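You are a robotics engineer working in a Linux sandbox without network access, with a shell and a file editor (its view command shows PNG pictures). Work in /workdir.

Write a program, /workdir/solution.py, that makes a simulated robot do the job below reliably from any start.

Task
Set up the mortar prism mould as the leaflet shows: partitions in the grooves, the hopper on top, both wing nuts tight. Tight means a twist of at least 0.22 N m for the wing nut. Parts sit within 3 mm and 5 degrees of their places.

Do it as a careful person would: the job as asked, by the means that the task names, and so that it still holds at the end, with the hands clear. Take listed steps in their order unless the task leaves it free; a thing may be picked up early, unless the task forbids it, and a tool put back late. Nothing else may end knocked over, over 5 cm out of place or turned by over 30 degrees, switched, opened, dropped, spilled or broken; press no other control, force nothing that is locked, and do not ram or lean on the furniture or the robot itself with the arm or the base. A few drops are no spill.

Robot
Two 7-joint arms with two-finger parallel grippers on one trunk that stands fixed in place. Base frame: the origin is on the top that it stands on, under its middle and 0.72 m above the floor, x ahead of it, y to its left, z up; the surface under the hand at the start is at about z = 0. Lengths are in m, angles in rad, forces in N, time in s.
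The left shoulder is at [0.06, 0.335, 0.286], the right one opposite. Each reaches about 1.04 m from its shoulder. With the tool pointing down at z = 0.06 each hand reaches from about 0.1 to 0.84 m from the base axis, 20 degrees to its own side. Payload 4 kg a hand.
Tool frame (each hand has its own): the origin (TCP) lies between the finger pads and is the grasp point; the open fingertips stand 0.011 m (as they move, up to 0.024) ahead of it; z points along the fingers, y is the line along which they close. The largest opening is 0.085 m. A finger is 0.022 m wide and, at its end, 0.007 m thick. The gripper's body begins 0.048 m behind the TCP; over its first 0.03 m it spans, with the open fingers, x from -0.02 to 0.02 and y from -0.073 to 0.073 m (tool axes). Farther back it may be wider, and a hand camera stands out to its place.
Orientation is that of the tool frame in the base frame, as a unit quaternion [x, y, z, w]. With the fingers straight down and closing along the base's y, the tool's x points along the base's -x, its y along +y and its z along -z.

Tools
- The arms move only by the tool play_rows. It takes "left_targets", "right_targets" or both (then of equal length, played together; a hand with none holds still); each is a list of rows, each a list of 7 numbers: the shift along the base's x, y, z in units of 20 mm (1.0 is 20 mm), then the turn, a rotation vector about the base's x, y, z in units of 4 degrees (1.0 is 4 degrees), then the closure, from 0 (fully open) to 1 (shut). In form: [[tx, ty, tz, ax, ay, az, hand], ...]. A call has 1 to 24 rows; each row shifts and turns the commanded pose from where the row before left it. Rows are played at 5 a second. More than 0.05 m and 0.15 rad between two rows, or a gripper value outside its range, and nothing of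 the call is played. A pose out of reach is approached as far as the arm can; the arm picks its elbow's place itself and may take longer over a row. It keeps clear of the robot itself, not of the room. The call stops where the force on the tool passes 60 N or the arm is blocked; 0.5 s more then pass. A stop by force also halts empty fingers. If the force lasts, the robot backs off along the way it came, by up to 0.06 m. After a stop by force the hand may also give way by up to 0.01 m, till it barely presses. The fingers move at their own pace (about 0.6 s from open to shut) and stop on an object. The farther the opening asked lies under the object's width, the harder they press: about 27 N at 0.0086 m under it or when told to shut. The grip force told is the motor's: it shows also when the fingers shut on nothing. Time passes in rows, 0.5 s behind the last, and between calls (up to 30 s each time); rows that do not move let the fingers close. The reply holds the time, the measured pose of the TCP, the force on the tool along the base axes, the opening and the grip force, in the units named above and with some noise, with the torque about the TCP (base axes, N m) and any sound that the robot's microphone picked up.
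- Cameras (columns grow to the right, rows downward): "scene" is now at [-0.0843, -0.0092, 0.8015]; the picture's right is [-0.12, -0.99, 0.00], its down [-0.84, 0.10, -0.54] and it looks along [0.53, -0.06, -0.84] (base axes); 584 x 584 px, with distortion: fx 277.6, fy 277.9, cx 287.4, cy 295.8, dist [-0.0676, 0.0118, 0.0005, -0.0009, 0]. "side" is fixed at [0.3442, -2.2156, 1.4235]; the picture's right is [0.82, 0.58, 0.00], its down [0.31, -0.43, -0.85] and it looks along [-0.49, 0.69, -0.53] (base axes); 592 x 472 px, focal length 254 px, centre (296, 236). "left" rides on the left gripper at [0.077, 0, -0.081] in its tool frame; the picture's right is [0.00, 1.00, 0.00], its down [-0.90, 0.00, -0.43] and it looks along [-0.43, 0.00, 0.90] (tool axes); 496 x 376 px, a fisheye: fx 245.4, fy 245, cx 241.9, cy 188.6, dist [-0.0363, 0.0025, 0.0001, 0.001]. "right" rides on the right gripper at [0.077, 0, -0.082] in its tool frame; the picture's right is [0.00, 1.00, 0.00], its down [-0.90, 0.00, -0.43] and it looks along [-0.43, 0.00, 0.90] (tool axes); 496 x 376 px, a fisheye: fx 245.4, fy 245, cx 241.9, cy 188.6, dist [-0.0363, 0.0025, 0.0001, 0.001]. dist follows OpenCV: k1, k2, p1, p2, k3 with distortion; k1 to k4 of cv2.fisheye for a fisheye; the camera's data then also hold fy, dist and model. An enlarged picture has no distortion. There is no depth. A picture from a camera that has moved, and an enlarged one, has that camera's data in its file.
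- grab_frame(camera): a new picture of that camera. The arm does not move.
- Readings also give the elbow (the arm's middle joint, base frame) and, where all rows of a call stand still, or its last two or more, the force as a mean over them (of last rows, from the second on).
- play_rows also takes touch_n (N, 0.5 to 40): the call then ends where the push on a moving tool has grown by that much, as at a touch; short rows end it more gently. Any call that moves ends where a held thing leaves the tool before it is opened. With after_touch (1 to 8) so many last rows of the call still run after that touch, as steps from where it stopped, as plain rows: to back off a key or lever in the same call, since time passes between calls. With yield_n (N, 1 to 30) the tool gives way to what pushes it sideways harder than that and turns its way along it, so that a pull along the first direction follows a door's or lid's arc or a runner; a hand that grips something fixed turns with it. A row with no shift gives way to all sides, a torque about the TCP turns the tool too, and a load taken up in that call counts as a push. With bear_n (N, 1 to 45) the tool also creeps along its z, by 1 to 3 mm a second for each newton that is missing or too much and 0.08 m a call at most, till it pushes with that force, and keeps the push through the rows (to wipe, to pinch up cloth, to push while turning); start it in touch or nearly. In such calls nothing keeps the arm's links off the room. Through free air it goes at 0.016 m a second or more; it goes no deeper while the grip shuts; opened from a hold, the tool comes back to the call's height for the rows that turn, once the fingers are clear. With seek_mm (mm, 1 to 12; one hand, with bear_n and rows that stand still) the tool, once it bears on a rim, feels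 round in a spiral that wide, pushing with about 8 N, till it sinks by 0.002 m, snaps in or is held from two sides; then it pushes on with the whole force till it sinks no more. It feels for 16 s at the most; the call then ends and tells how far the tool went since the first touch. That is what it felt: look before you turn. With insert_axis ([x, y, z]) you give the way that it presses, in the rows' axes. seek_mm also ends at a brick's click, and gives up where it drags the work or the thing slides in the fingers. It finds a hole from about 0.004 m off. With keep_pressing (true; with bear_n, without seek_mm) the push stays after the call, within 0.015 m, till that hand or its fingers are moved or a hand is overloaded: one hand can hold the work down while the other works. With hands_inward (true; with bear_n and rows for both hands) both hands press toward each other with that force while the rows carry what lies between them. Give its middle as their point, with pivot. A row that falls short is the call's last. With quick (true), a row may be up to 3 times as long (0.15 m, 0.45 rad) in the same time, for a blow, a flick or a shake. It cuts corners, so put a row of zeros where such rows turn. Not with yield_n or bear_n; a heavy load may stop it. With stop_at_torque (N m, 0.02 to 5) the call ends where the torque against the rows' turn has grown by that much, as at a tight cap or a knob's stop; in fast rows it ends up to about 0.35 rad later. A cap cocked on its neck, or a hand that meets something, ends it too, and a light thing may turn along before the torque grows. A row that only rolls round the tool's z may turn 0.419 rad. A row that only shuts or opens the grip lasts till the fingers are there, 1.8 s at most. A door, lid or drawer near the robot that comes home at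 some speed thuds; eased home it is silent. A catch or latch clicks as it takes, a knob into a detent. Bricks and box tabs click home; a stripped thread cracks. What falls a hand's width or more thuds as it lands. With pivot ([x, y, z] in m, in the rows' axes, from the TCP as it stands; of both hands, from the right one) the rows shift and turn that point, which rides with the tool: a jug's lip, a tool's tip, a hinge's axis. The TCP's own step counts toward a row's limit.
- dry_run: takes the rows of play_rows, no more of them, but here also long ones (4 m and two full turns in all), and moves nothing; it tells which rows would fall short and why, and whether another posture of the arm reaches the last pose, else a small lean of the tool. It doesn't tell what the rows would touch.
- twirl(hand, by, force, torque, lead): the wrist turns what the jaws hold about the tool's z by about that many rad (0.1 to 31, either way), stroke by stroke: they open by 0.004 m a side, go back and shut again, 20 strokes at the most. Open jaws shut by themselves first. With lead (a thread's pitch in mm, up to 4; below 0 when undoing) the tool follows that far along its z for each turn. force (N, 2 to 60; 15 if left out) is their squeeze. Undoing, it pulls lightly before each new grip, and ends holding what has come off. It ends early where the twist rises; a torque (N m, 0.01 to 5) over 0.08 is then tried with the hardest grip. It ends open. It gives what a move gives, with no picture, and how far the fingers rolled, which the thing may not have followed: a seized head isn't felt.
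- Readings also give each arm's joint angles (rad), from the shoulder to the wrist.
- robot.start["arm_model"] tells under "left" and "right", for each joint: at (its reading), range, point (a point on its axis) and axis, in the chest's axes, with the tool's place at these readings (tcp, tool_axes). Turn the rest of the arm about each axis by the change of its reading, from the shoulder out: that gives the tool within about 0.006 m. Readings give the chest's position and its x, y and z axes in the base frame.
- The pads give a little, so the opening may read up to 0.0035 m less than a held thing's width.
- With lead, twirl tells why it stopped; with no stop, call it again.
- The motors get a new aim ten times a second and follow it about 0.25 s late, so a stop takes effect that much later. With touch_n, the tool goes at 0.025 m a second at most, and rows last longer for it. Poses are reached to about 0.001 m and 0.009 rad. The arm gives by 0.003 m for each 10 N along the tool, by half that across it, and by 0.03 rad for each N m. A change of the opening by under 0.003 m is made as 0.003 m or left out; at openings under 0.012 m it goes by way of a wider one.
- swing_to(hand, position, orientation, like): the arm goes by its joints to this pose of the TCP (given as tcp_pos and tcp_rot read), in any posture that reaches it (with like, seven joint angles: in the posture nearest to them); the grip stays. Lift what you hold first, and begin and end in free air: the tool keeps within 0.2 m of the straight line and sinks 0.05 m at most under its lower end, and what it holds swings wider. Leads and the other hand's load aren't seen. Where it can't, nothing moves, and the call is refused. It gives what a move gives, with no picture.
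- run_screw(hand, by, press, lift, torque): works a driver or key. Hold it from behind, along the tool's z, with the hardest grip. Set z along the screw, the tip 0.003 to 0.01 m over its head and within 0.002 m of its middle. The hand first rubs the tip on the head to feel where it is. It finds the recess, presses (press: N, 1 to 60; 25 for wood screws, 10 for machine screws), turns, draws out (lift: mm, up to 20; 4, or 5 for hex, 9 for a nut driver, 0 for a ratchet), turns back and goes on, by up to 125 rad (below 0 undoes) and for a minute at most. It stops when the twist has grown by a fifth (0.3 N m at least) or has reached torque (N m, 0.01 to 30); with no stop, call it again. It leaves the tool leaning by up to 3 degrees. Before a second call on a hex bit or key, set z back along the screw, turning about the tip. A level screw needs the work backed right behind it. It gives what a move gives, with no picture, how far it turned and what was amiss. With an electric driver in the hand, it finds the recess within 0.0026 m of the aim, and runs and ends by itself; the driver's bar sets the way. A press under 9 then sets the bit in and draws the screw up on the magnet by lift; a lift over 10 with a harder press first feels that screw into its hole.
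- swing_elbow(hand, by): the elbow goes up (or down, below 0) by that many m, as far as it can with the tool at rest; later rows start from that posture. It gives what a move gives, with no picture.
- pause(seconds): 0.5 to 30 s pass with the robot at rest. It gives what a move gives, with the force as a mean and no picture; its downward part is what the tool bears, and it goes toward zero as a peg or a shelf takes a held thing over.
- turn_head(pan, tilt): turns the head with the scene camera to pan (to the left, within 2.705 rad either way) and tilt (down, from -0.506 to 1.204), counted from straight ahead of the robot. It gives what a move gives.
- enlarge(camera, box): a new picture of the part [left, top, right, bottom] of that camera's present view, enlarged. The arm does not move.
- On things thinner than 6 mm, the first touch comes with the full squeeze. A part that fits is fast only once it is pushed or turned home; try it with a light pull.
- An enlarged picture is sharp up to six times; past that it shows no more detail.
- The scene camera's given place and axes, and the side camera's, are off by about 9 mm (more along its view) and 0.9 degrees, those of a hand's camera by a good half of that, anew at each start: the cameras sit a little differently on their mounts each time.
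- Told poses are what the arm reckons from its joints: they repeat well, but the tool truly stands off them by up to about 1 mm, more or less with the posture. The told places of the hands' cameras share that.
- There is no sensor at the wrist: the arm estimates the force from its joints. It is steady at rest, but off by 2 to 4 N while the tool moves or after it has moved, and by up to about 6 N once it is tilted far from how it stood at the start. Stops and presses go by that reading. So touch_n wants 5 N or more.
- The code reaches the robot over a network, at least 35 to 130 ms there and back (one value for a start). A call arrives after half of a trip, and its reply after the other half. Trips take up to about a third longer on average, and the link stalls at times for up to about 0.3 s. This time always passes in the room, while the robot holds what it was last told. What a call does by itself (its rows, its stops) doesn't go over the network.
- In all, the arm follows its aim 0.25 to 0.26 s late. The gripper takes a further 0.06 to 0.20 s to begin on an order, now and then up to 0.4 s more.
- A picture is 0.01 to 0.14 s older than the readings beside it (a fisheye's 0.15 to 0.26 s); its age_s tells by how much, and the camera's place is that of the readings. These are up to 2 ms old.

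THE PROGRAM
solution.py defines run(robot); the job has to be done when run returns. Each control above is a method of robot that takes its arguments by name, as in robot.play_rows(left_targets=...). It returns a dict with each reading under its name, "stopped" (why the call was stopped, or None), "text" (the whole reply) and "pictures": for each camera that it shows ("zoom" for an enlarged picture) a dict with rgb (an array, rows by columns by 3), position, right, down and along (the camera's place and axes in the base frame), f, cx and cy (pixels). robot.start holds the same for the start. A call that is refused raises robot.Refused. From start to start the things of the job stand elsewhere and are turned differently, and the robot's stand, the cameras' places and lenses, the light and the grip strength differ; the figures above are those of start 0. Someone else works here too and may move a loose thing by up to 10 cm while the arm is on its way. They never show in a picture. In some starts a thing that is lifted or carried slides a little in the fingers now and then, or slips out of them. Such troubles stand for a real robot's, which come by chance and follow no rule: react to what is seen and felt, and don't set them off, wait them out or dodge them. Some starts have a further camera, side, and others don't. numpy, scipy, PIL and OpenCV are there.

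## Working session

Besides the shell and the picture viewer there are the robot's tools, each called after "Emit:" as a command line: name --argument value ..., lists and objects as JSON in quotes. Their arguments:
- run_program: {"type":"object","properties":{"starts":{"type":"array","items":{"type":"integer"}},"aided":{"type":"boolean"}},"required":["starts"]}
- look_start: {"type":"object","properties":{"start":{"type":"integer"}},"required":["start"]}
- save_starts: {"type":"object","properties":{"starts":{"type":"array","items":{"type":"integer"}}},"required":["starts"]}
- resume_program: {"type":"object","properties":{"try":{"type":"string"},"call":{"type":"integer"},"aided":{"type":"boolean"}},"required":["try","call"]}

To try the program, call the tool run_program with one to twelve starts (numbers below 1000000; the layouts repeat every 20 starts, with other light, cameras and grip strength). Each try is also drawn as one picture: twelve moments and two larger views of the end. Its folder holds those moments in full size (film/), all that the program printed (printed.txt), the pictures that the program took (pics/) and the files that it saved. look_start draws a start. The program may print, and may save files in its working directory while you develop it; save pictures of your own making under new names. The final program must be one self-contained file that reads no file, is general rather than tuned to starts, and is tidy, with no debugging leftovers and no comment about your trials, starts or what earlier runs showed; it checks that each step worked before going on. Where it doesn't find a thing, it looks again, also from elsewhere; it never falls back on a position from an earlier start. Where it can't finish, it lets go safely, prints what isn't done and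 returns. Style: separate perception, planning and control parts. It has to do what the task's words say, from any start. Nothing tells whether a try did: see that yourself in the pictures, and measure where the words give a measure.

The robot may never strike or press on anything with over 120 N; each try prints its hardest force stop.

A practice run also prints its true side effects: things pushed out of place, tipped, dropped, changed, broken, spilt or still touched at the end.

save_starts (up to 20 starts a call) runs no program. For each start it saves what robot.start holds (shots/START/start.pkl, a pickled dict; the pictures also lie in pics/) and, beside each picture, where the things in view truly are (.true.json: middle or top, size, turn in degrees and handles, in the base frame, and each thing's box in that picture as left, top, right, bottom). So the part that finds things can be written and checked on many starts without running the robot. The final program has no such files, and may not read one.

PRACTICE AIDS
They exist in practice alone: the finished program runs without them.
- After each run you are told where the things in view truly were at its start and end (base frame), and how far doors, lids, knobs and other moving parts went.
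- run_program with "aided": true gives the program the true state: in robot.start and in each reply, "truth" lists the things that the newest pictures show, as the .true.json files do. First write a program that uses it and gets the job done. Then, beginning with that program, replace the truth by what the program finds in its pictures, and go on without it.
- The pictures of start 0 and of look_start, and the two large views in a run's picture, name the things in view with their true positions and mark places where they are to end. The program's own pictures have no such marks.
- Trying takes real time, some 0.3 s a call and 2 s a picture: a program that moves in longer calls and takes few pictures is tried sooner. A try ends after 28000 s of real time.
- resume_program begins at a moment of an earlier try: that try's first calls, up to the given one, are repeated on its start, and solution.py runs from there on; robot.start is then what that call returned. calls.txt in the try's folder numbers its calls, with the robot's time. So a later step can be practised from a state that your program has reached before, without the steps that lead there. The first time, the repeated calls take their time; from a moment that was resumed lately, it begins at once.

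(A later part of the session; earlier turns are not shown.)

Emit:
resume_program --try "040_start2" --call 376 --aided true

```text
start 2: the program ran to its end; ended at 1254 s after 442 calls; force stops 0; side effects: none; picture: runs/048_start2/film.png
truly, at the start (base frame, m): partition plate middle [0.39, 0.392, 0.02], turned 168.0 degrees; partition plate middle [0.518, 0.228, 0.02], turned -91.0 degrees; partition plate middle [0.338, 0.23, 0.025], turned 0.0 degrees; partition plate middle [0.338, 0.186, 0.025], turned 0.0 degrees; grooved end plate middle [0.338, 0.142, 0.025], turned -90.0 degrees; grooved end plate middle [0.338, 0.098, 0.025], turned -90.0 degrees; filling hopper middle [0.352, -0.32, 0.014], turned -3.0 degrees; clamp sleeve middle [0.446, -0.208, 0.013], turned 89.0 degrees; clamp sleeve middle [0.45, -0.09, 0.013], turned 137.0 degrees; wing nut middle [0.462, 0.064, 0.009], turned -98.0 degrees; wing nut middle [0.452, -0.025, 0.009], turned -73.0 degrees; leaflet middle [0.644, -0.101, 0.133], turned -89.0 degrees
truly, at the end (base frame, m): partition plate middle [0.409, -0.093, 0.032], turned 90.0 degrees; partition plate middle [0.358, -0.093, 0.032], turned -90.0 degrees; partition plate middle [0.258, -0.093, 0.032], turned -90.0 degrees; partition plate middle [0.308, -0.093, 0.032], turned -90.0 degrees; grooved end plate middle [0.334, -0.005, 0.032], turned 90.0 degrees; grooved end plate middle [0.333, -0.179, 0.032], turned -90.0 degrees; filling hopper middle [0.334, -0.091, 0.066], turned 90.0 degrees; clamp sleeve middle [0.334, 0.036, 0.071], turned 119.0 degrees; clamp sleeve middle [0.333, -0.219, 0.071], turned 136.0 degrees; wing nut middle [0.333, -0.22, 0.096], turned 50.0 degrees;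 wing nut middle [0.333, 0.036, 0.097], turned 134.0 degrees; steel roller middle [0.295, -0.555, 0.021], turned -90.0 degrees; steel roller middle [0.451, -0.555, 0.021], turned -90.0 degrees; steel roller middle [0.295, -0.617, 0.021], turned -90.0 degrees; steel roller middle [0.451, -0.617, 0.021], turned -90.0 degrees; steel roller middle [0.295, -0.679, 0.021], turned -90.0 degrees
```

```bash
cd /workdir/dev && grep -v 'mould\|seated\| held \| see \|grasp' ../runs/048_start2/log.txt | cut -c1-140 | head -150
```

```text
 377 p0 0s ----
 377 p0 0s   ease [ 0.2 -0.   0.1  2.   0.   1.2 -0.1]
 378 p0 528s   swing left [0.3324 0.3075 0.2794] [ 1.7  0.3  2.   2.  -0.3  1.3  0.4]
 384 p1 538s PLAN right slot pitch0 roll0 bite10 open34 c2.0
 399 p3 554s   lowered [ 0.4  0.2  0.5 -0.2 -0.   0. ] [ 0.4 -1.4 -1.1]
 400 p3 560s started [ 0.3324 -0.2197  0.1176] 0.018 [-5.6  0.1 -1.2] [0.07, -0.14, -0.03]
 405 p4 564s   misfit wing nut [-0.8694  0.2417 -1.5191] 0.7
 405 p4 564s ----
 410 p5 571s PLAN right slot pitch0 roll-0 bite10 open34 c2.2
 429 p7 598s   lowered [-0.1  0.3  0.1 -0.  -0.2  0.1] [ 0.6 -1.7  0.5]
 430 p7 603s started [0.3324 0.0365 0.1178] 0.018 [-1.3 -4.   0.7] [0.06, -0.11, -0.04]
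 435 p8 607s   misfit wing nut [ 0.0367 -0.5443  0.4351] 0.3
 441 p9 616s   misfit wing nut [ 0.0149 -0.3616 -0.1345] 0.3
 445 p9 624s stroke 0 10 [-0.6798  0.8756 -0.7052] 180 0.018 [-1.8 -1.5 -1.7] [0.2, 0.02, 0.03]
 449 p9 633s stroke 1 10 [-0.9798  0.5756 -1.2052] 180 0.018 [-3.4  0.7  0.4] [0.0, -0.01, 0.11]
 453 p9 642s stroke 2 10 [-0.1798 -0.0244 -1.3052] 180 0.0177 [ 2.  -0.9 -0.4] [0.0, 0.07, -0.08]
 457 p9 651s stroke 3 10 [-0.5798  0.3756 -1.1052] 180 0.0168 [0.6 3.4 0.6] [-0.22, 0.03, 0.07]
 461 p9 660s stroke 4 10 [-0.4798  0.3756 -0.4052] 180 0.0165 [-2.2 -1.5  1.9] [0.14, -0.12, -0.01]
 465 p9 670s stroke 5 10 [-0.1798  0.2756 -0.5052] 180 0.0165 [-0.1 -0.9 -0.9] [0.15, -0.15, -0.09]
 469 p9 680s stroke 6 10 [-0.4798  0.0756 -0.7052] 180 0.0168 [ 2.6 -2.2 -0.7] [0.27, -0.16, 0.04]
 473 p9 688s stroke 7 10 [-1.0798  0.9756 -0.0052] 180 0.0168 [-1.5  3.   0.5] [-0.12, -0.08, -0.05]
 477 p9 698s stroke 8 10 [-0.1798  0.0756 -0.6052] 180 0.0168 [2.1 1.7 1.3] [-0.2, 0.17, -0.07]
 481 p9 708s stroke 9 10 [-0.0798 -0.1244 -0.4052] 180 0.0168 [ 2.9 -3.5  0.4] [0.15, -0.07, 0.0]
 486 p10 712s   misfit wing nut [-0.3811 -0.0184 -6.9835] 0.2
 487 p11 712s      truth [([0.333, -0.22, 0.103], -45.0, 0), ([0.333, 0.036, 0.097], -23.0, 0)] 
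 488 p12 712s      truth [([0.334, 0.036, 0.071], 119.0, 0), ([0.333, -0.219, 0.071], 136.0, 0)] 
 494 p13 721s   misfit wing nut [-0.345  -0.1978 -0.9014] 0.8
 498 p13 729s stroke 0 8 [-0.8142  0.9404 -0.5052] 180 0.018 [-1.   2.1 -0.1] [0.03, 0.02, 0.04]
 502 p13 738s stroke 1 8 [-0.9142  0.8404 -0.7052] 180 0.018 [-0.3  1.9  0.2] [0.22, 0.06, -0.07]
 506 p13 747s stroke 2 8 [-1.0142  0.8404 -1.3052] 180 0.018 [-2.8  3.1  0.6] [0.05, 0.05, 0.04]
 510 p13 756s stroke 3 8 [-0.9142  1.2404  0.5948] 180 0.018 [-3.4  1.4 -0.9] [0.18, -0.16, 0.05]
 514 p13 765s stroke 4 8 [-0.4142  0.0404 -0.4052] 180 0.018 [ 0.4 -1.4  1.9] [0.02, -0.04, -0.06]
 518 p13 774s stroke 5 8 [ 0.4858 -0.1596 -0.6052] 180 0.0168 [ 1.7 -4.7  0.6] [0.1, -0.25, 0.14]
 522 p13 783s stroke 6 8 [-0.2142 -0.2596  0.5948] 180 0.0165 [ 4.  -6.1  1.8] [-0.12, 0.24, 0.05]
 526 p13 792s stroke 7 8 [-0.2142  0.3404 -0.6052] 180 0.0165 [ 0.5 -5.5  0.4] [0.24, -0.18, 0.02]
 531 p13 804s stroke 8 8 [-0.0142 -0.0596 -0.0052] 180 0.0168 [ 4.  -5.2 -0.4] [0.07, -0.46, 0.07]
 536 p13 818s stroke 9 8 [-0.1142 -0.0596  0.5948] 180 0.0168 [ 5.4 -5.5  1.3] [0.03, -0.43, 0.04]
 541 p13 830s stroke 10 8 [-0.7142  0.4404  1.2948] 180 0.0168 [11.7 -9.7  1.4] [-0.13, -0.16, 0.02]
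 545 p13 842s   ! play_rows stopped in row 11 (right hand): the torque grew by the amount asked; the commanded pose is now the measured one
 546 p13 842s    twist 71.2 0.0168 0.18 -0.05
 547 p13 843s    twist 72.4 0.0168 0.22 -0.05
 548 p13 844s    twist 74.0 0.0168 0.13 -0.05
 549 p13 845s    twist 75.1 0.0168 0.23 -0.05
 550 p13 845s    twist 76.6 0.0168 0.28 -0.05
 551 p13 846s    twist 78.1 0.0168 0.25 -0.05
 552 p13 847s    twist 79.7 0.0168 0.3 -0.05
 553 p13 848s    twist 81.1 0.0171 0.36 -0.05
 554 p13 849s   ! play_rows stopped in row 3 (right hand): the torque grew by the amount asked; the commanded pose is now the measured one
 555 p13 850s    twist 98.1 0.0171 0.56 -0.05
 556 p14 850s more 0.0 0.0171 0.56 [61.0]
 558 p15 851s more 2.1 0.0177 0.55 [60.0]
 560 p16 852s more 4.3 0.018 0.67 [59.0]
 562 p17 853s more 6.8 0.0183 0.63 [57.0]
 564 p18 854s more 9.2 0.0188 0.73 [57.0]
 566 p19 854s more 11.3 0.0191 0.54 [57.0]
 568 p20 855s more 13.9 0.0197 0.54 [56.0]
 570 p21 856s more 16.0 0.02 0.69 [55.0]
 572 p22 857s more 18.0 0.02 0.74 [53.0]
 574 p23 858s more 20.2 0.02 0.69 [51.0]
 575 p23 859s stroke 11 8 [ 0.6858  2.1404 -0.1052] 81 0.02 [-3.8 -4.9  2. ] [0.05, 0.01, 0.78]
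 580 p24 864s   misfit wing nut [-1.5193 -0.1554 -8.6222] 0.2
 581 p25 864s      truth [([0.333, -0.22, 0.096], 50.0, 0), ([0.333, 0.036, 0.097], -23.0, 0)] 
 582 p26 864s      truth [([0.334, 0.036, 0.072], 119.0, 0), ([0.333, -0.219, 0.071], 136.0, 0)] 
 588 p27 872s   misfit wing nut [ 0.6533 -0.498  -7.5774] 0.1
 592 p27 882s   ! play_rows stopped in row 14 (right hand): the torque grew by the amount asked; the commanded pose is now the measured one
 593 p27 882s    twist 95.0 0.0168 0.13 -0.06
 594 p27 883s    twist 96.3 0.0168 0.09 -0.06
 595 p27 884s    twist 97.7 0.0168 0.11 -0.06
 596 p27 885s    twist 99.1 0.0168 0.14 -0.06
 597 p27 886s    twist 100.5 0.0168 0.23 -0.06
 598 p27 886s    twist 102.0 0.0168 0.26 -0.06
 599 p27 887s    twist 103.3 0.0168 0.17 -0.06
 600 p27 888s    twist 104.8 0.0168 0.14 -0.06
 601 p27 892s stroke 0 -1 [-1.7237  0.6661 -1.2052] 180 0.0168 [-0.4  2.2 -0.3] [0.15, -0.19, 0.2]
 605 p27 902s   ! play_rows stopped in row 8 (right hand): the torque grew by the amount asked; the commanded pose is now the measured one
 606 p27 903s    twist 54.4 0.0177 0.46 0.15
 607 p27 903s    twist 55.5 0.018 0.7 0.15
 608 p28 903s more 0.0 0.018 0.7 [134.0]
 610 p29 904s more 1.7 0.0183 1.18 [133.0]
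 610 p29 904s stroke 1 -1 [-0.8237  0.0661 -0.1052] 0 0.0183 [2.9 1.3 0.9] [0.01, 0.08, 1.18]
 615 p30 908s   misfit wing nut [-0.2303 -0.9533 -8.1395] 0.2
 616 p31 908s      truth [([0.333, -0.22, 0.096], 50.0, 0), ([0.333, 0.036, 0.097], 134.0, 0)] 
 617 p32 908s      truth [([0.334, 0.036, 0.071], 119.0, 0), ([0.333, -0.219, 0.071], 136.0, 0)] 
 617 p32 908s SETBACK Lost('no way is found to turn a wing nut')
 625 p33 926s    elbow off [ 0.014   0.0589 -0.0224] [-1.51 -0.28 -1.34  1.96 -0.29  1.26 -2.87] [-1.61 -0.43 -1.27  1.96 -0.42  1.33 -2.67]
 651 p40 966s    elbow off [-0.0475  0.0085  0.0442] [ 1.07  1.03  2.32  2.02 -0.72  1.88 -1.58] [ 1.18  0.9   2.23  2.03 -0.69  1.74 -1.72]
 655 p41 993s   swing left [0.3603 0.1078 0.28  ] [ 1.4  0.3  1.   1.8 -0.2  1.2  2.8]
 659 p42 1003s   swing left [ 0.3321 -0.0926  0.2799] [ 1.3  0.5  0.5  1.3 -0.3  1.4  2.4]
 663 p44 1028s   swing left [ 0.3321 -0.0922  0.2801] [ 1.3  0.5  0.5  1.3 -0.2  1.4 -0.8]
 672 p48 1038s survey 
 672 p48 1038s SETBACK Lost('no way is found to turn a wing nut')
 675 p48 1048s    elbow off [-0.0198  0.0113  0.0336] [-1.18  1.16 -1.99  1.81  1.05  1.84  2.35] [-1.22  1.07 -1.9   1.8   1.    1.74  2.42
 699 p56 1076s    elbow off [ 0.0056 -0.0313 -0.0101] [ 1.03  0.28  1.22  1.94 -0.29  1.12 -2.84] [ 1.11  0.35  1.38  1.94 -0.38  1.16 -2.73
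 725 p64 1109s survey 
 725 p64 1109s SETBACK Lost('no way is found to turn a wing nut')
 781 p80 1181s   ease [ 0.7 -0.1  0.6  2.   0.   1.2 -0.1]
 782 p80 1186s   swing left [0.3325 0.3081 0.2801] [ 1.7  0.3  2.   2.  -0.3  1.3  0.4]
 782 p80 1186s survey 
 782 p80 1186s SETBACK Lost('no way is found to turn a wing nut')
 813 p88 1238s    elbow off [-0.0472  0.0082  0.0428] [ 1.08  1.02  2.31  2.02 -0.72  1.87 -1.58] [ 1.19  0.9   2.23  2.02 -0.68  1.73 -1.74
 817 p89 1254s Traceback (most recent call last):
  File "solution.py", line 2621, in run
    _run(robot); say('END')
    ~~~~^^^^^^^
  File "solution.py", line 2531, in run
    Job(robot).run()
    ~~~~~~~~~~~~~~^^
  File "solution.py", line 2639, in jrun
    _jrun(self)
    ~~~~~^^^^^^
  File "solution.py", line 2518, in run
    self.advance()
    ~~~~~~~~~~~~^^
  File "solution.py", line 2500, in advance
    self.fitter.survey()
    ~~~~~~~~~~~~~~~~~~^^
  File "solution.py", line 2166, in survey
    self.hover(arm, scene.base.place[0] + ahead, scene.base.place[1] + step, height, yaw)
    ~~~~~~~~~~^^^^^^^^^^^^^^^^^^^^^^^^^^^^^^^^^^^^^^^^^^^^^^^^^^^^^^^^^^^^^^^^^^^^^^^^^^^
  File "solution.py", line 2106, in hover
    self.go(arm, [downward(x + dx, y + inward * dy, z, yaw + turned * DEG)
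    ~~~~~~~^^^^^^^^^^^^^^^^^^^^^^^^^^^^^^^^^^^^^^^^^^^^^^^^^^^^^^^^^^^^^^^
                  for dy in (0, 0.04, 0.08) for dx in (0, 0.05) for turned in (0, -15, 15, -30, 30)])
                  ^^^^^^^^^^^^^^^^^^^^^^^^^^^^^^^^^^^^^^^^^^^^^^^^^^^^^^^^^^^^^^^^^^^^^^^^^^^^^^^^^^^
  File "solution.py", line 2609, in go
    try: _go(self,arm,goals,then)
         ~~~^^^^^^^^^^^^^^^^^^^^^
  File "solution.py", line 2097, in go
    if (arm.travel(route.before, still_clear) and all(arm.swing(*swing) for swing in route.swings)
                                                  ~~~^^^^^^^^^^^^^^^^^^^^^^^^^^^^^^^^^^^^^^^^^^^^^
  File "solution.py", line 2097, in <genexpr>
    if (arm.travel(route.before, still_clear) and all(arm.swing(*swing) for swing in route.swings)
                                                      ~~~~~~~~~^^^^^^^^
  File "solution.py", line 2562, in g
    r=f(*a,**k); after(r,*a); return r
  File "solution.py", line 2009, in swing
    stopped = self.order("swing_to", hand=self.side, position=T[:3, 3].tolist(), like=joints.tolist(),
                         orientation=Rotation.from_matrix(T[:3, :3]).as_quat().tolist())
  File "solution.py", line 1962, in order
    stopped = self.link.call(name, **arguments)["stopped"]
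              ~~~~~~~~~~~~~~^^^^^^^^^^^^^^^^^^^
  File "solution.py", line 2548, in call
    if NOW['t']>LIMIT: raise RuntimeError('time')
                       ^^^^^^^^^^^^^^^^^^^^^^^^^^
RuntimeError: time
```

```bash
cd /workdir/dev; wc -l src/*.py; cat src/w_skills.py
```

```text
    97 src/a_geom.py
   156 src/b_solids.py
    90 src/c_gripper.py
   159 src/d_parts.py
   209 src/e_view.py
    28 src/f_colour.py
   185 src/g_find.py
   206 src/h_parts.py
    89 src/p_kin.py
   252 src/q_route.py
   171 src/r_scene.py
   227 src/s_plan.py
   177 src/t_control.py
   132 src/v_survey.py
   259 src/w_skills.py
    94 src/y_job.py
  2531 total


# ======================================================================
# Control: handling the parts
# ======================================================================

TOUCH, PUSH = 9, 10
HOVER_HIGH, HOVER_LOW = 0.045, 0.012
TIGHT, SNUG, MOST_STROKES, CLEAR_OF_WINGS = 0.45, 2 * MM, 18, NUT_SPAN + 0.012
SEATED = 2.5 * MM
GIVE = 0.15 * MM  # how far the arm gives sideways for each newton
AIM_OFFSETS = 0.7 * MM * np.array([(0, 0), (0, 0), (1, 1), (-1, -1), (1, -1), (-1, 1)])


class Fitter(Cell):
    """Takes parts, lays them down and sets them into the mould."""

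    def inspect(self, arm, thing):
        """The thing as the hand's camera shows it from close by."""
        arm.rest(1)
        found = recognise(arm.look(thing.points, margin=25), thing, self.scene.obstacles(thing))
        self.scene.replace(thing, found)
        if not found:
            raise Lost(f"the {thing.kind.name} is not where it was seen")
        return found

    def line_up(self, plan, choose):
        """Bring the hand before the thing, and plan anew for what it sees there till the plan holds."""
        arm = plan.arm
        self.park(arm.other)
        self.ease(arm)
        for _ in range(3):
            arm.set_opening(plan.pick.opening)
            self.go(arm, [backed(plan.pick.tool)], [plan.pick.tool])
            thing = self.inspect(arm, plan.thing)
            plan = choose(thing, [arm]) if thing.kind is plan.thing.kind else None
            if not plan or distance(backed(plan.pick.tool), arm.pose) < 0.015 > angle_between(plan.pick.tool, arm.pose) / 20:
                break
        return plan

    def grasp(self, plan):
        """Bring the jaws round the thing and close them."""
        arm, stance, grip = plan.arm, plan.pick, plan.grip
        arm.set_opening(stance.opening)
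        self.go(arm, [backed(stance.tool)], [stance.tool])
        stopped = arm.move(backed(stance.tool, 0.008), 0.008, touch_n=TOUCH) or arm.move(stance.tool, 0.004, touch_n=TOUCH)
        if not stopped:
            arm.set_opening(0)
        if stopped or not -5 * MM < arm.opening - grip.width < 3 * MM:
            arm.set_opening(stance.opening)
            arm.move(backed(stance.tool))
            raise Lost(f"the jaws did not close on the {plan.thing.kind.name} as planned")
        arm.held = Held(plan.thing.kind, grip, inverse(grip.tool))
        self.scene.replace(plan.thing)

    def take(self, plan):
        arm = plan.arm
        self.grasp(plan)
        if arm.move(lifted(plan.pick.tool, 0.02), 0.005, touch_n=17) or arm.move(lifted(plan.pick.tool)):
            arm.move(plan.pick.tool, 0.004, touch_n=TOUCH)
            self.release(arm, plan.pick)
            raise Lost(f"the {plan.thing.kind.name} does not come free")

    def refit(self, arm, points=(), jolted=False):
        """Look at the held part, and at further points, and note how the part sits in the jaws.

        A partition shows little but its top edge, so its end under the camera is looked at closely too.
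        """
        arm.rest(2)
        kind = arm.held.kind
        views = [arm.look(np.vstack([apply(arm.part, kind.shape.points), *points]))]
        if kind is PARTITION:
            ends = apply(arm.part, lattice([-0.076, 0.076], [0], [-PLATE_HEIGHT / 2, PLATE_HEIGHT / 2]))
            views.append(arm.look(ends[[np.linalg.norm(ends - views[0].eye, axis=1).argmin()]]))
        fit = fit_held(views, kind, arm.part, arm.pose, self.scene.obstacles(), jolted)
        if fit.support > 0.4:
            arm.held.in_tool = inverse(arm.pose) @ fit.pose
        return views

    def release(self, arm, stance):
        arm.held = None
        arm.set_opening(stance.opening)
        arm.move(stance.way(arm.pose, 0.012), 0.004)
        arm.move(stance.way(arm.pose, APPROACH - 0.012))

    def lay_down(self, plan):
        arm, goal = plan.arm, plan.place.tool @ inverse(plan.grip.tool)
        self.go(arm, [arm.tool_for(lifted(goal, HOVER_HIGH))], [arm.tool_for(goal)])
        self.refit(arm)
        if not arm.move(arm.tool_for(lifted(goal, 0.006)), 0.008, touch_n=TOUCH):
            arm.move(arm.tool_for(lifted(goal, -0.001)), 0.002, touch_n=6)
        say('  down',six(arm.pose),arm.force,arm.opening)
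        self.release(arm, plan.place)
        truth(self.link,plan.result.kind.name,plan.result.pose)
        self.scene.replace(None, plan.result)

    def let_go(self, arm):
        """Put away what the hand holds; where that cannot be done, lower it onto what is below and open."""
        if arm.held:
            with contextlib.suppress(Setback):
                plan = Planner(self.scene, [arm]).putting_away(arm, standing(arm.held.kind, arm.part), arm.held.grip)
                if plan:
                    self.lay_down(plan)
        if arm.held:
            stance = Stance(arm.pose, arm.opening + 0.012, lifted)
            arm.held = None
            arm.move(lifted(arm.pose, 0.02 - arm.pose[2, 3]), 0.005, touch_n=TOUCH)
            self.release(arm, stance)
            raise Lost("a part had to be let go")

    @staticmethod
    def lead_into_grooves(arm, entry):
        """Dip a partition's far end and nose it into its groove; then let the near end down, wagging it."""
        far = -np.sign(arm.pose[:3, 0] @ entry[:3, 0])
        corner = shift(far * PARTITION_SIZE[0] / 2, 0, -PLATE_HEIGHT / 2)

        def tool(ahead, aside, depth, dip, wag):
            there = shift(far * ahead * MM, aside * MM, -depth * MM) @ turn(Z, wag * DEG) @ turn(Y, far * dip * DEG)
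            return arm.tool_for(entry @ corner @ there @ inverse(corner))

        waves = np.sin(np.arange(1, 21) * np.pi / 4)
        arm.play([tool(-6, 0, depth, dip, 0) for depth, dip in ((-3, 0), (-3, 0), (1, 1.6), (6, 3.3), (6, 3.3))]
                 + [tool(ahead, 2 * wave, 6, 3.3, 0) for ahead, wave in zip(np.linspace(-3, 2, 16), waves)])
        say('   nosed',six(inverse(entry)@arm.part),arm.force,arm.reading('moment'))
        arm.play([tool(2, 0, 6, dip, 0.9 * wave) for dip, wave in zip(np.linspace(2.2, 0, 20), waves)] + [tool(0, 0, 8, 0, 0)] * 2)

    def lower_into(self, arm, slot, goal, offset):
        """Aim by pictures of both the part and the mould, and lower the part. Returns the goal as they show it."""
        kind = slot.kind
        arm.move(arm.tool_for(lifted(goal, slot.depth + HOVER_LOW)))
        views = self.refit(arm, [apply(lifted(goal, by), kind.shape.points) for by in (0, -0.05 * (kind is NUT))])
        frame = fit_mould(views, self.scene, arm.base_frame, kind.shape.solids.at(arm.part))
        seen = frame @ inverse(arm.base_frame) @ goal
        goal = seen @ shift(*offset)
        if kind is PARTITION:
            self.lead_into_grooves(arm, lifted(goal, slot.depth))
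            say('   felt',six(inverse(lifted(goal, slot.depth))@arm.part),arm.force,arm.reading('moment')); truth(self.link,'partition',arm.part)
        else:
            arm.move(arm.tool_for(lifted(goal, slot.depth + 0.003)))

        def press_down():
            arm.move(lifted(arm.pose, goal[2, 3] - arm.part[2, 3] - 0.004), 0.004, touch_n=7)
            return arm.part[2, 3] - goal[2, 3]

        height = press_down()
        if height > SEATED and kind is not PARTITION:
            say('   seek from', round(height*1e3,1))
            arm.rest(2, bear_n=PUSH, seek_mm=3)
            press_down()
        elif SEATED < height < 0.012:
            press_down()
        return seen

    def insert(self, arm, slot, goal):
        """Set the held part into its slot. A partition that misses its grooves swings, and has to be grasped anew."""
        goal = arm.base_frame @ inverse(self.scene.base.frame) @ goal
        tool = arm.tool_for(goal)
        self.go(arm, [lifted(tool, slot.depth + HOVER_HIGH)], [tool, *stroke(tool) * (slot.kind is NUT)])
        self.refit(arm)
        for offset in AIM_OFFSETS[:1 if slot.kind is PARTITION else None]:
            seen = self.lower_into(arm, slot, goal, offset)
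            height = arm.part[2, 3] - seen[2, 3]
            if height < SEATED:
                return seen
            arm.move(lifted(arm.pose, slot.depth + HOVER_HIGH - height), 0.01)
            self.refit(arm, jolted=True)
        raise Setback(f"the {slot.kind.name} does not go in")

    def confirm(self, arm, slot, part):
        """Look at a part that was let go in its slot, and note it there if it sits right. Returns its pose as seen."""
        scene = self.scene
        arm.rest(1)
        views = [arm.look(apply(part, slot.kind.shape.points), margin=25)]
        seat = arm.base_frame @ inverse(scene.base.frame) @ scene.seat(slot)
        guesses = [flat_pose(*seat[:2, 3], part[2, 3] if slot.kind is NUT else seat[2, 3], yaw_of(part)), part]
        if slot.kind is NUT:
            guesses += [guesses[0] @ turn(Z, yaw * DEG) for yaw in range(-45, 46, 15)]
        slot.thing = None
        slot.thing, seen = find_seated(views, scene, arm.base_frame, slot, guesses)
        if not slot.thing:
            raise Lost(f"the {slot.kind.name} does not sit right")
        return seen

    @staticmethod
    def start_thread(arm, stud):
        """Give the held nut its first half turn, about the stud."""
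        tool = inverse(stud) @ arm.pose
        arm.play([stud @ turn(Z, -angle) @ tool for angle in np.linspace(0, STROKE, 25)[1:]], stop_at_torque=0.3)
        say('started',arm.pose[:3,3],arm.opening,arm.force,arm.reading('moment'))

    @staticmethod
    def pull_tight(arm):
        """Turn the nut in the jaws by half a turn at the most, and try the twist wherever it rises.

        Returns the angle turned, and whether the nut is tight.
        """
        start, idle, turned = arm.pose, arm.twist, 0.0
        for _ in range(12):
            stopped = arm.roll(STROKE - turned, 0.13, stop_at_torque=0.3)
            for _ in range(8 if stopped else 0):
                arm.roll(0.025)
                say('   twist',round(wrap(yaw_of(start)-yaw_of(arm.pose)-1.5)/DEG+1.5/DEG,1),arm.opening,arm.twist,idle)
                if min(arm.twist, arm.twist - idle) > TIGHT:
                    return turned, True
            turned = wrap(yaw_of(start) - yaw_of(arm.pose) - STROKE / 2) + STROKE / 2
            if turned > STROKE - 0.1:
                break
        return turned, False

    def screw_down(self, plan, partner):
        """Turn a nut down its stud by half turns; the jaws stay at one height, and the nut sinks between them.

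        A nut that bears alone would lever the hopper up, so it stops short of its sleeve till its partner is down too.
        """
        arm, slot, tool = plan.arm, plan.slot, plan.pick.tool
        self.park(arm.other)
        arm.set_opening(CLEAR_OF_WINGS)
        self.go(arm, [backed(tool)], [tool, *stroke(tool)])
        nut = self.confirm(arm, slot, arm.base_frame @ inverse(self.scene.base.frame) @ slot.thing.pose)
        tool = min((flat_pose(*nut[:2, 3], SLEEVE_TOP, yaw_of(nut) + yaw) @ plan.grip.tool for yaw in (0, np.pi)),
                   key=lambda T: angle_between(T, tool))
        stance = Stance(tool, CLEAR_OF_WINGS, lifted)
        if arm.move(backed(tool, 0.03)) or arm.move(tool, 0.005, touch_n=TOUCH):
            self.release(arm, stance)
            raise Lost("the jaws do not get round the wing nut")
        free = int((slot.gap - 0.6 * MM) / (PITCH * STROKE / (2 * np.pi)))
        total = 0.0
        for count in range(MOST_STROKES if partner.gap < SNUG else free):
            if count:
                arm.set_opening(CLEAR_OF_WINGS)
                arm.play([tool @ turn(Z, angle) for angle in np.linspace(STROKE, 0, 11)[1:]])
            arm.set_opening(0)
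            if count < free:
                stopped = arm.roll(STROKE, 0.27, stop_at_torque=0.45)
                turned = STROKE
                tool = moved(tool, GIVE / 2 * arm.force * (1, 1, 0))
            else:
                turned, slot.tight = self.pull_tight(arm)
            say('stroke',count,free,(arm.pose[:3,3]-stance.tool[:3,3])*1e3,round(turned/DEG),arm.opening,arm.force,arm.reading('moment'))
            total += turned
            if slot.tight:
                partner.tight &= total < 0.5
                break
        nut = arm.pose @ inverse(plan.grip.tool)
        self.release(arm, stance)
        self.confirm(arm, slot, nut)
        truth(self.link,'nut');truth(self.link,'sleeve')

    def perform(self, plan):
        arm = plan.arm
        self.take(plan)
        if not plan.slot:
            return self.lay_down(plan)
        goal = self.insert(arm, plan.slot, plan.place.tool @ inverse(plan.grip.tool))
        if plan.slot.kind is NUT:
            self.start_thread(arm, goal)
        part = arm.part
        self.release(arm, plan.place)
        self.confirm(arm, plan.slot, part)
```

```bash
cd /workdir/dev; cat src/y_job.py; cat src/s_plan.py
```

```text
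# ======================================================================
# The job
# ======================================================================

MOST_MOVES, MOST_SETBACKS_IN_A_ROW = 60, 5


class Job:
    """Follows the leaflet step by step, and takes up a step again where it went wrong."""

    def __init__(self, robot):
        self.fitter = Fitter(robot)
        self.scene, self.arms = self.fitter.scene, self.fitter.arms
        self.surveyed = False

    @contextlib.contextmanager
    def attempting(self, plan):
        """Note a plan that goes wrong, so that another is preferred next time."""
        try:
            yield
        except Setback:
            self.scene.failures.append(plan)
            raise

    def move(self, things, choose):
        plan = choose(things, self.arms)
        if not plan:
            raise Lost("no part for this step can be found and taken")
        with self.attempting(plan):
            plan = self.fitter.line_up(plan, lambda thing, arms: choose([thing], arms))
            if plan:
                self.fitter.perform(plan)

    def onward(self, things, arms):
        return Planner(self.scene, arms).next_move(things, self.arms)

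    def aside(self, things, arms):
        return Planner(self.scene, arms).staging(things[0], self.arms)

    def clear_the_way(self):
        """Small parts that the finished mould would wall in are first laid where they can be taken."""
        due = self.scene.open_slots()[0].kind
        for thing in [thing for thing in self.scene.things if thing.kind in (SLEEVE, NUT) and thing.kind is not due]:
            if not Planner(self.scene.when_due(thing.kind), self.arms).graspable(thing, 2.5) and self.aside([thing], self.arms):
                self.move([thing], self.aside)

    def tighten(self):
        """Work on the higher of the nuts that are not tight."""
        slot = max(self.scene.open_slots(), key=lambda slot: slot.gap)
        plan = Planner(self.scene, self.arms).tightening(slot)
        if not plan:
            raise Lost("no way is found to turn a wing nut")
        with self.attempting(plan):
            self.fitter.screw_down(plan, next(other for other in self.scene.steps[-1] if other is not slot))

    def advance(self):
        """Make one move toward the leaflet's next step."""
        for arm in self.arms:
            self.fitter.let_go(arm)
        if not self.surveyed:
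            self.fitter.survey()
            self.surveyed = True
            return self.clear_the_way()
        if all(slot.thing for slot in self.scene.slots):
            return self.tighten()
        kind = self.scene.open_slots()[0].kind
        things = [thing for thing in self.scene.things if thing.kind is kind]
        lying = [thing for thing in things if kind is NUT and thing.rest.name != "upright"]
        self.move(lying or things, self.onward)

    def run(self):
        self.fitter.first_look()
        setbacks = 0
        for _ in range(MOST_MOVES):
            if not self.scene.open_slots() or setbacks >= MOST_SETBACKS_IN_A_ROW:
                break
            done = sum(slot.done for slot in self.scene.slots)
            try:
                self.advance()
            except Setback as setback:
                say('SETBACK', repr(setback))
                if STRICT: raise
                self.surveyed &= not isinstance(setback, Lost)
                setbacks += 1
            if sum(slot.done for slot in self.scene.slots) > done:
                setbacks = 0
        for arm in self.arms:
            self.fitter.park(arm)


def run(robot):
    Job(robot).run()


# ======================================================================
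# Planning: picking and placing
# ======================================================================

APPROACH = 0.065
AMPLE_GAP, LEAST_GAP = 5 * MM, 1.5 * MM
CLUTTER_HEIGHT = 0.035
STROKE = np.pi
TIPPING_TILT, TIPPING_OPENING = 33 * DEG, HUB_HEIGHT + 5 * MM


def backed(tool, by=APPROACH):
    return tool @ shift(0, 0, -by)


def lifted(T, by=APPROACH):
    return moved(T, by * Z)


def stroke(tool):
    """The poses through which the tool turns a nut, with some to spare."""
    return [tool @ turn(Z, share * STROKE) for share in (0.55, 1.1)]


class Stance:
    """A tool pose at which to close or open the jaws, the opening that leaves the most room, and the way out."""

    def __init__(self, tool, opening, way, cost=0.0):
        self.tool, self.opening, self.way, self.cost = tool, opening, way, cost


def find_stance(solids, part, grip, roll, way):
    """The stance for a grip on a part at that pose, reached along `way`; None if the hand has no room."""
    tool = part @ grip.rolled(roll)
    shut = gripper_spheres(grip.width)
    if tool[2, 2] > -0.6 or (carried(shut, [tool])[0, :, 2] - shut.radii).min() < 1.2 * MM:
        return None
    least = body_gap(solids, shut, [tool]).min()
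    if least < LEAST_GAP:
        return None
    poses = [way(tool, by) for by in (0, 0.012, 0.03, APPROACH)]
    width, options = grip.width * np.cos(roll) + grip.bite * abs(np.sin(roll)), []
    for play in (0.008, 0.005, 0.0035, 0.0025):
        opening = round(width + 2 * play, 3)
        gap = body_gap(solids, gripper_spheres(opening), poses).min()
        options.append((min(gap, least, 0.8 * play, AMPLE_GAP), opening))
        if gap > 0.8 * play:
            break
    gap, opening = max(options)
    return Stance(tool, opening, way, 3 * abs(roll) + 4 * (1 - gap / AMPLE_GAP)) if gap >= LEAST_GAP else None


class Transfer:
    """One arm takes a thing in a grip, and sets it into a slot or lays it down as `result`."""

    def __init__(self, arm, thing, grip, pick, place, cost):
        self.arm, self.thing, self.grip, self.pick, self.place, self.cost = arm, thing, grip, pick, place, cost
        self.slot, self.result = None, None


def cheapest(plans):
    return min((plan for plan in plans if plan), key=lambda plan: plan.cost, default=None)


class Planner:
    """Plans the next move of a part, for any of the given arms."""

    def __init__(self, scene, arms):
        self.scene, self.arms = scene, arms

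    def able(self, arm, thing, poses):
        """Whether the arm can lead its tool through the poses while the other arm is parked."""
        solids = BENCH + self.scene.obstacles(thing)
        router = Router(arm.kinematics, solids, arm.other.parked_body, gripper_spheres(0.03))
        return len(router.postures(poses[0], poses[1:])) > 0

    def near(self, place, without):
        solids = self.scene.obstacles(without)
        return solids.only(solids.gaps(place[None])[:, 0] < 0.3)

    @staticmethod
    def picks(solids, thing, grip):
        for S in symmetries(thing.kind, flips=True):
            for roll in grip.rolls:
                stance = find_stance(solids, thing.pose @ S, grip, roll, backed)
                if stance:
                    yield stance
                    if stance.cost < 3 * abs(roll) + 0.5:
                        break

    def strain(self, arm, pick, place, turning=False):
        """The cost of reaching far, of turning the wrist far or near to its limit, and of doing again what went wrong."""
        shoulder = arm.kinematics.shoulder
        rolls = [wrap(yaw_of(T) - np.arctan2(*(T[:2, 3] - shoulder[:2])[::-1])) for T in (pick, place)]
        reach = sum(np.linalg.norm(T[:2, 3] - shoulder[:2]) for T in (pick, place))
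        at_hand = distance(backed(pick), arm.pose) < 0.03 and angle_between(pick, arm.pose) < 0.2
        wrist = 0.15 * abs(rolls[0] - rolls[1]) + 0.1 * sum(np.abs(rolls)) + turning * abs(wrap(rolls[1] - STROKE / 2))
        failed = sum((plan.arm is arm) + 2 * (angle_between(plan.pick.tool, pick) < 0.15)
                     for plan in self.scene.failures if distance(plan.pick.tool, pick) < 0.03)
        return 2 * reach + wrist + failed - 0.5 * at_hand

    def placing(self, solids, goal, grip):
        """The stance for setting a part down at the goal, or None.

        A nut that is held by its hub's ends is stood on its rim, so near upright that it rights itself when let go.
        """
        out = -grip.tool[:3, 2]
        if abs(out[2]) > 0.1:
            return find_stance(solids, goal, grip, 0, lifted)
        rim = pose(-HUB_RADIUS * out)
        tool = goal @ rim @ turn(np.cross(out, Z), TIPPING_TILT) @ inverse(rim) @ grip.tool
        hand, poses = gripper_spheres(TIPPING_OPENING), [tool, backed(tool, 0.02), backed(tool), lifted(tool, 0.02)]
        centres = apply(tool, hand.centres)
        low = centres[centres[:, 2] - hand.radii < CLUTTER_HEIGHT]
        if body_gap(solids, hand, poses).min() < AMPLE_GAP or self.scene.bare_round(low) < 0.015:
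            return None
        return Stance(tool, TIPPING_OPENING, backed)

    def transfer(self, thing, grips, goals, depth=0.0, turning=False):
        """The cheapest way to bring a thing to one of the goals and to turn it there, or None."""
        at_pick, at_place = self.near(thing.place, thing), self.near(goals[0][:3, 3], thing)

        @functools.cache
        def can_pick(arm, pick):
            return self.able(arm, thing, [backed(pick.tool), pick.tool, lifted(pick.tool)])

        @functools.cache
        def can_place(arm, place):
            then = stroke(place.tool) if turning else [place.way(place.tool)]
            return self.able(arm, thing, [lifted(place.tool, APPROACH + depth), place.tool, *then])

        best = None
        for grip in sorted(grips, key=lambda grip: grip.cost):
            if best and best.cost < grip.cost + 1.2:
                break
            places = [place for place in (self.placing(at_place, goal, grip) for goal in goals) if place]
            plans = [Transfer(arm, thing, grip, pick, place,
                              grip.cost + pick.cost + place.cost + self.strain(arm, pick.tool, place.tool, turning))
                     for pick in (self.picks(at_pick, thing, grip) if places else ())
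                     for place in places for arm in self.arms]
            plans = sorted((plan for plan in plans if not best or plan.cost < best.cost), key=lambda plan: plan.cost)
            best = next((p for p in plans if can_pick(p.arm, p.pick) and can_place(p.arm, p.place)), best)
        return best

    def into_slot(self, thing):
        """The transfer of a thing into a vacant slot, or None."""
        kind, plans = thing.kind, []
        if thing.rest.name != "upright" and kind is not SLEEVE:
            return None
        for slot in self.scene.vacant(kind)[:1 if kind is PARTITION else 2]:
            turns = [turn(Z, yaw) for yaw in np.arange(8) * np.pi / 4] if kind is NUT else symmetries(kind)
            goals = [self.scene.seat(slot) @ S for S in turns]
            plans.append(self.transfer(thing, grips_for(kind), goals, slot.depth, kind is NUT))
            if plans[-1]:
                plans[-1].slot = slot
        return cheapest(plans)

    @staticmethod
    def carrying(thing):
        """The grips in which a thing can be carried to a resting place."""
        return hub_end_grips() if thing.kind is NUT and thing.rest.name != "upright" else grips_for(thing.kind)

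    def graspable(self, thing, worst=np.inf):
        solids = self.near(thing.place, thing)
        return any(pick.cost + grip.cost < worst and self.able(arm, thing, [backed(pick.tool), pick.tool])
                   for grip in self.carrying(thing) for pick in self.picks(solids, thing, grip) for arm in self.arms)

    def resting_places(self, thing):
        """The thing as it could stand on the bare bench or base plate, handy places first."""
        scene, solids, rest = self.scene, self.scene.obstacles(thing), thing.kind.rests[0]
        seats = np.array([scene.seat(slot)[:3, 3] for slot in scene.vacant(thing.kind)[:1] if thing.kind is not PARTITION]
                         or [scene.base.place])
        spots, room = scene.spots[scene.elbow_room > 0.045], scene.elbow_room[scene.elbow_room > 0.045]
        way = np.linalg.norm(spots - seats[0], axis=1) + 0.5 * np.linalg.norm(spots - thing.place, axis=1)
        spots = spots[np.argsort(way + 3 * np.maximum(0.2 - spots[:, 0], 0) - 4 * np.minimum(room, 0.08))]
        tried = []
        for spot in [scene.base.place] * (thing.kind is END_PLATE) + list(spots):
            if not within_reach(spot) or any(np.linalg.norm(spot - other) < 0.04 for other in tried):
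                continue
            tried.append(spot)
            ground = ground_at(scene.base, spot)
            standing_out = solids.only(solids.corners()[..., 2].max(axis=1) > ground + MM)
            for yaw in yaw_of(thing.frame) + np.array([0, 1, -1, 2, -2, 3, -3, 4]) * np.pi / 4:
                there = Thing(thing.kind, rest, flat_pose(*spot[:2], ground + rest.lowest, yaw), 1.0, ground)
                if standing_out.gaps(there.points).min() > 0.025 and (ground or scene.bare_round(there.points) > 0.025):
                    yield there
            if len(tried) > 60:
                return

    def staging(self, thing, helpers):
        """A transfer to a resting place from which the helpers can set the thing into its slot, or None."""
        turns = symmetries(thing.kind) if thing.kind is SLEEVE else [np.eye(4)]
        for there in self.resting_places(thing) if self.graspable(thing) else ():
            plan = self.transfer(thing, self.carrying(thing), [there.pose @ S for S in turns])
            if plan and Planner(self.scene.supposing(thing, there).when_due(thing.kind), helpers).into_slot(there):
                plan.result = there
                return plan
        return None

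    def putting_away(self, arm, thing, grip):
        """A transfer that lays a thing, which the arm holds already, in a resting place; or None."""
        for there in self.resting_places(thing):
            place = self.placing(self.near(there.place, thing), there.pose, grip)
            if place and self.able(arm, thing, [lifted(place.tool), place.tool, place.way(place.tool)]):
                plan = Transfer(arm, thing, grip, None, place, place.cost)
                plan.result = there
                return plan
        return None

    def tightening(self, slot):
        """The transfer that takes a nut on its stud and only turns it, or None."""
        scene = copy.copy(self.scene)
        scene.steps = [[other for other in step if other is not slot] for step in scene.steps]
        solids = Planner(scene, self.arms).near(slot.thing.place, None)
        grip = grips_for(NUT)[0]
        plans = [Transfer(arm, slot.thing, grip, pick, pick, self.strain(arm, pick.tool, pick.tool, True))
                 for pick in self.picks(solids, slot.thing, grip) for arm in self.arms]
        for plan in plans:
            plan.slot = slot
        return cheapest(p for p in plans if self.able(p.arm, None, [backed(p.pick.tool), p.pick.tool, *stroke(p.pick.tool)]))

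    def next_move(self, things, helpers):
        """A move for one of the things: straight into a slot if possible, else to a resting place."""
        return (cheapest(self.into_slot(thing) for thing in things)
                or next(filter(None, (self.staging(thing, helpers) for thing in things)), None))
```

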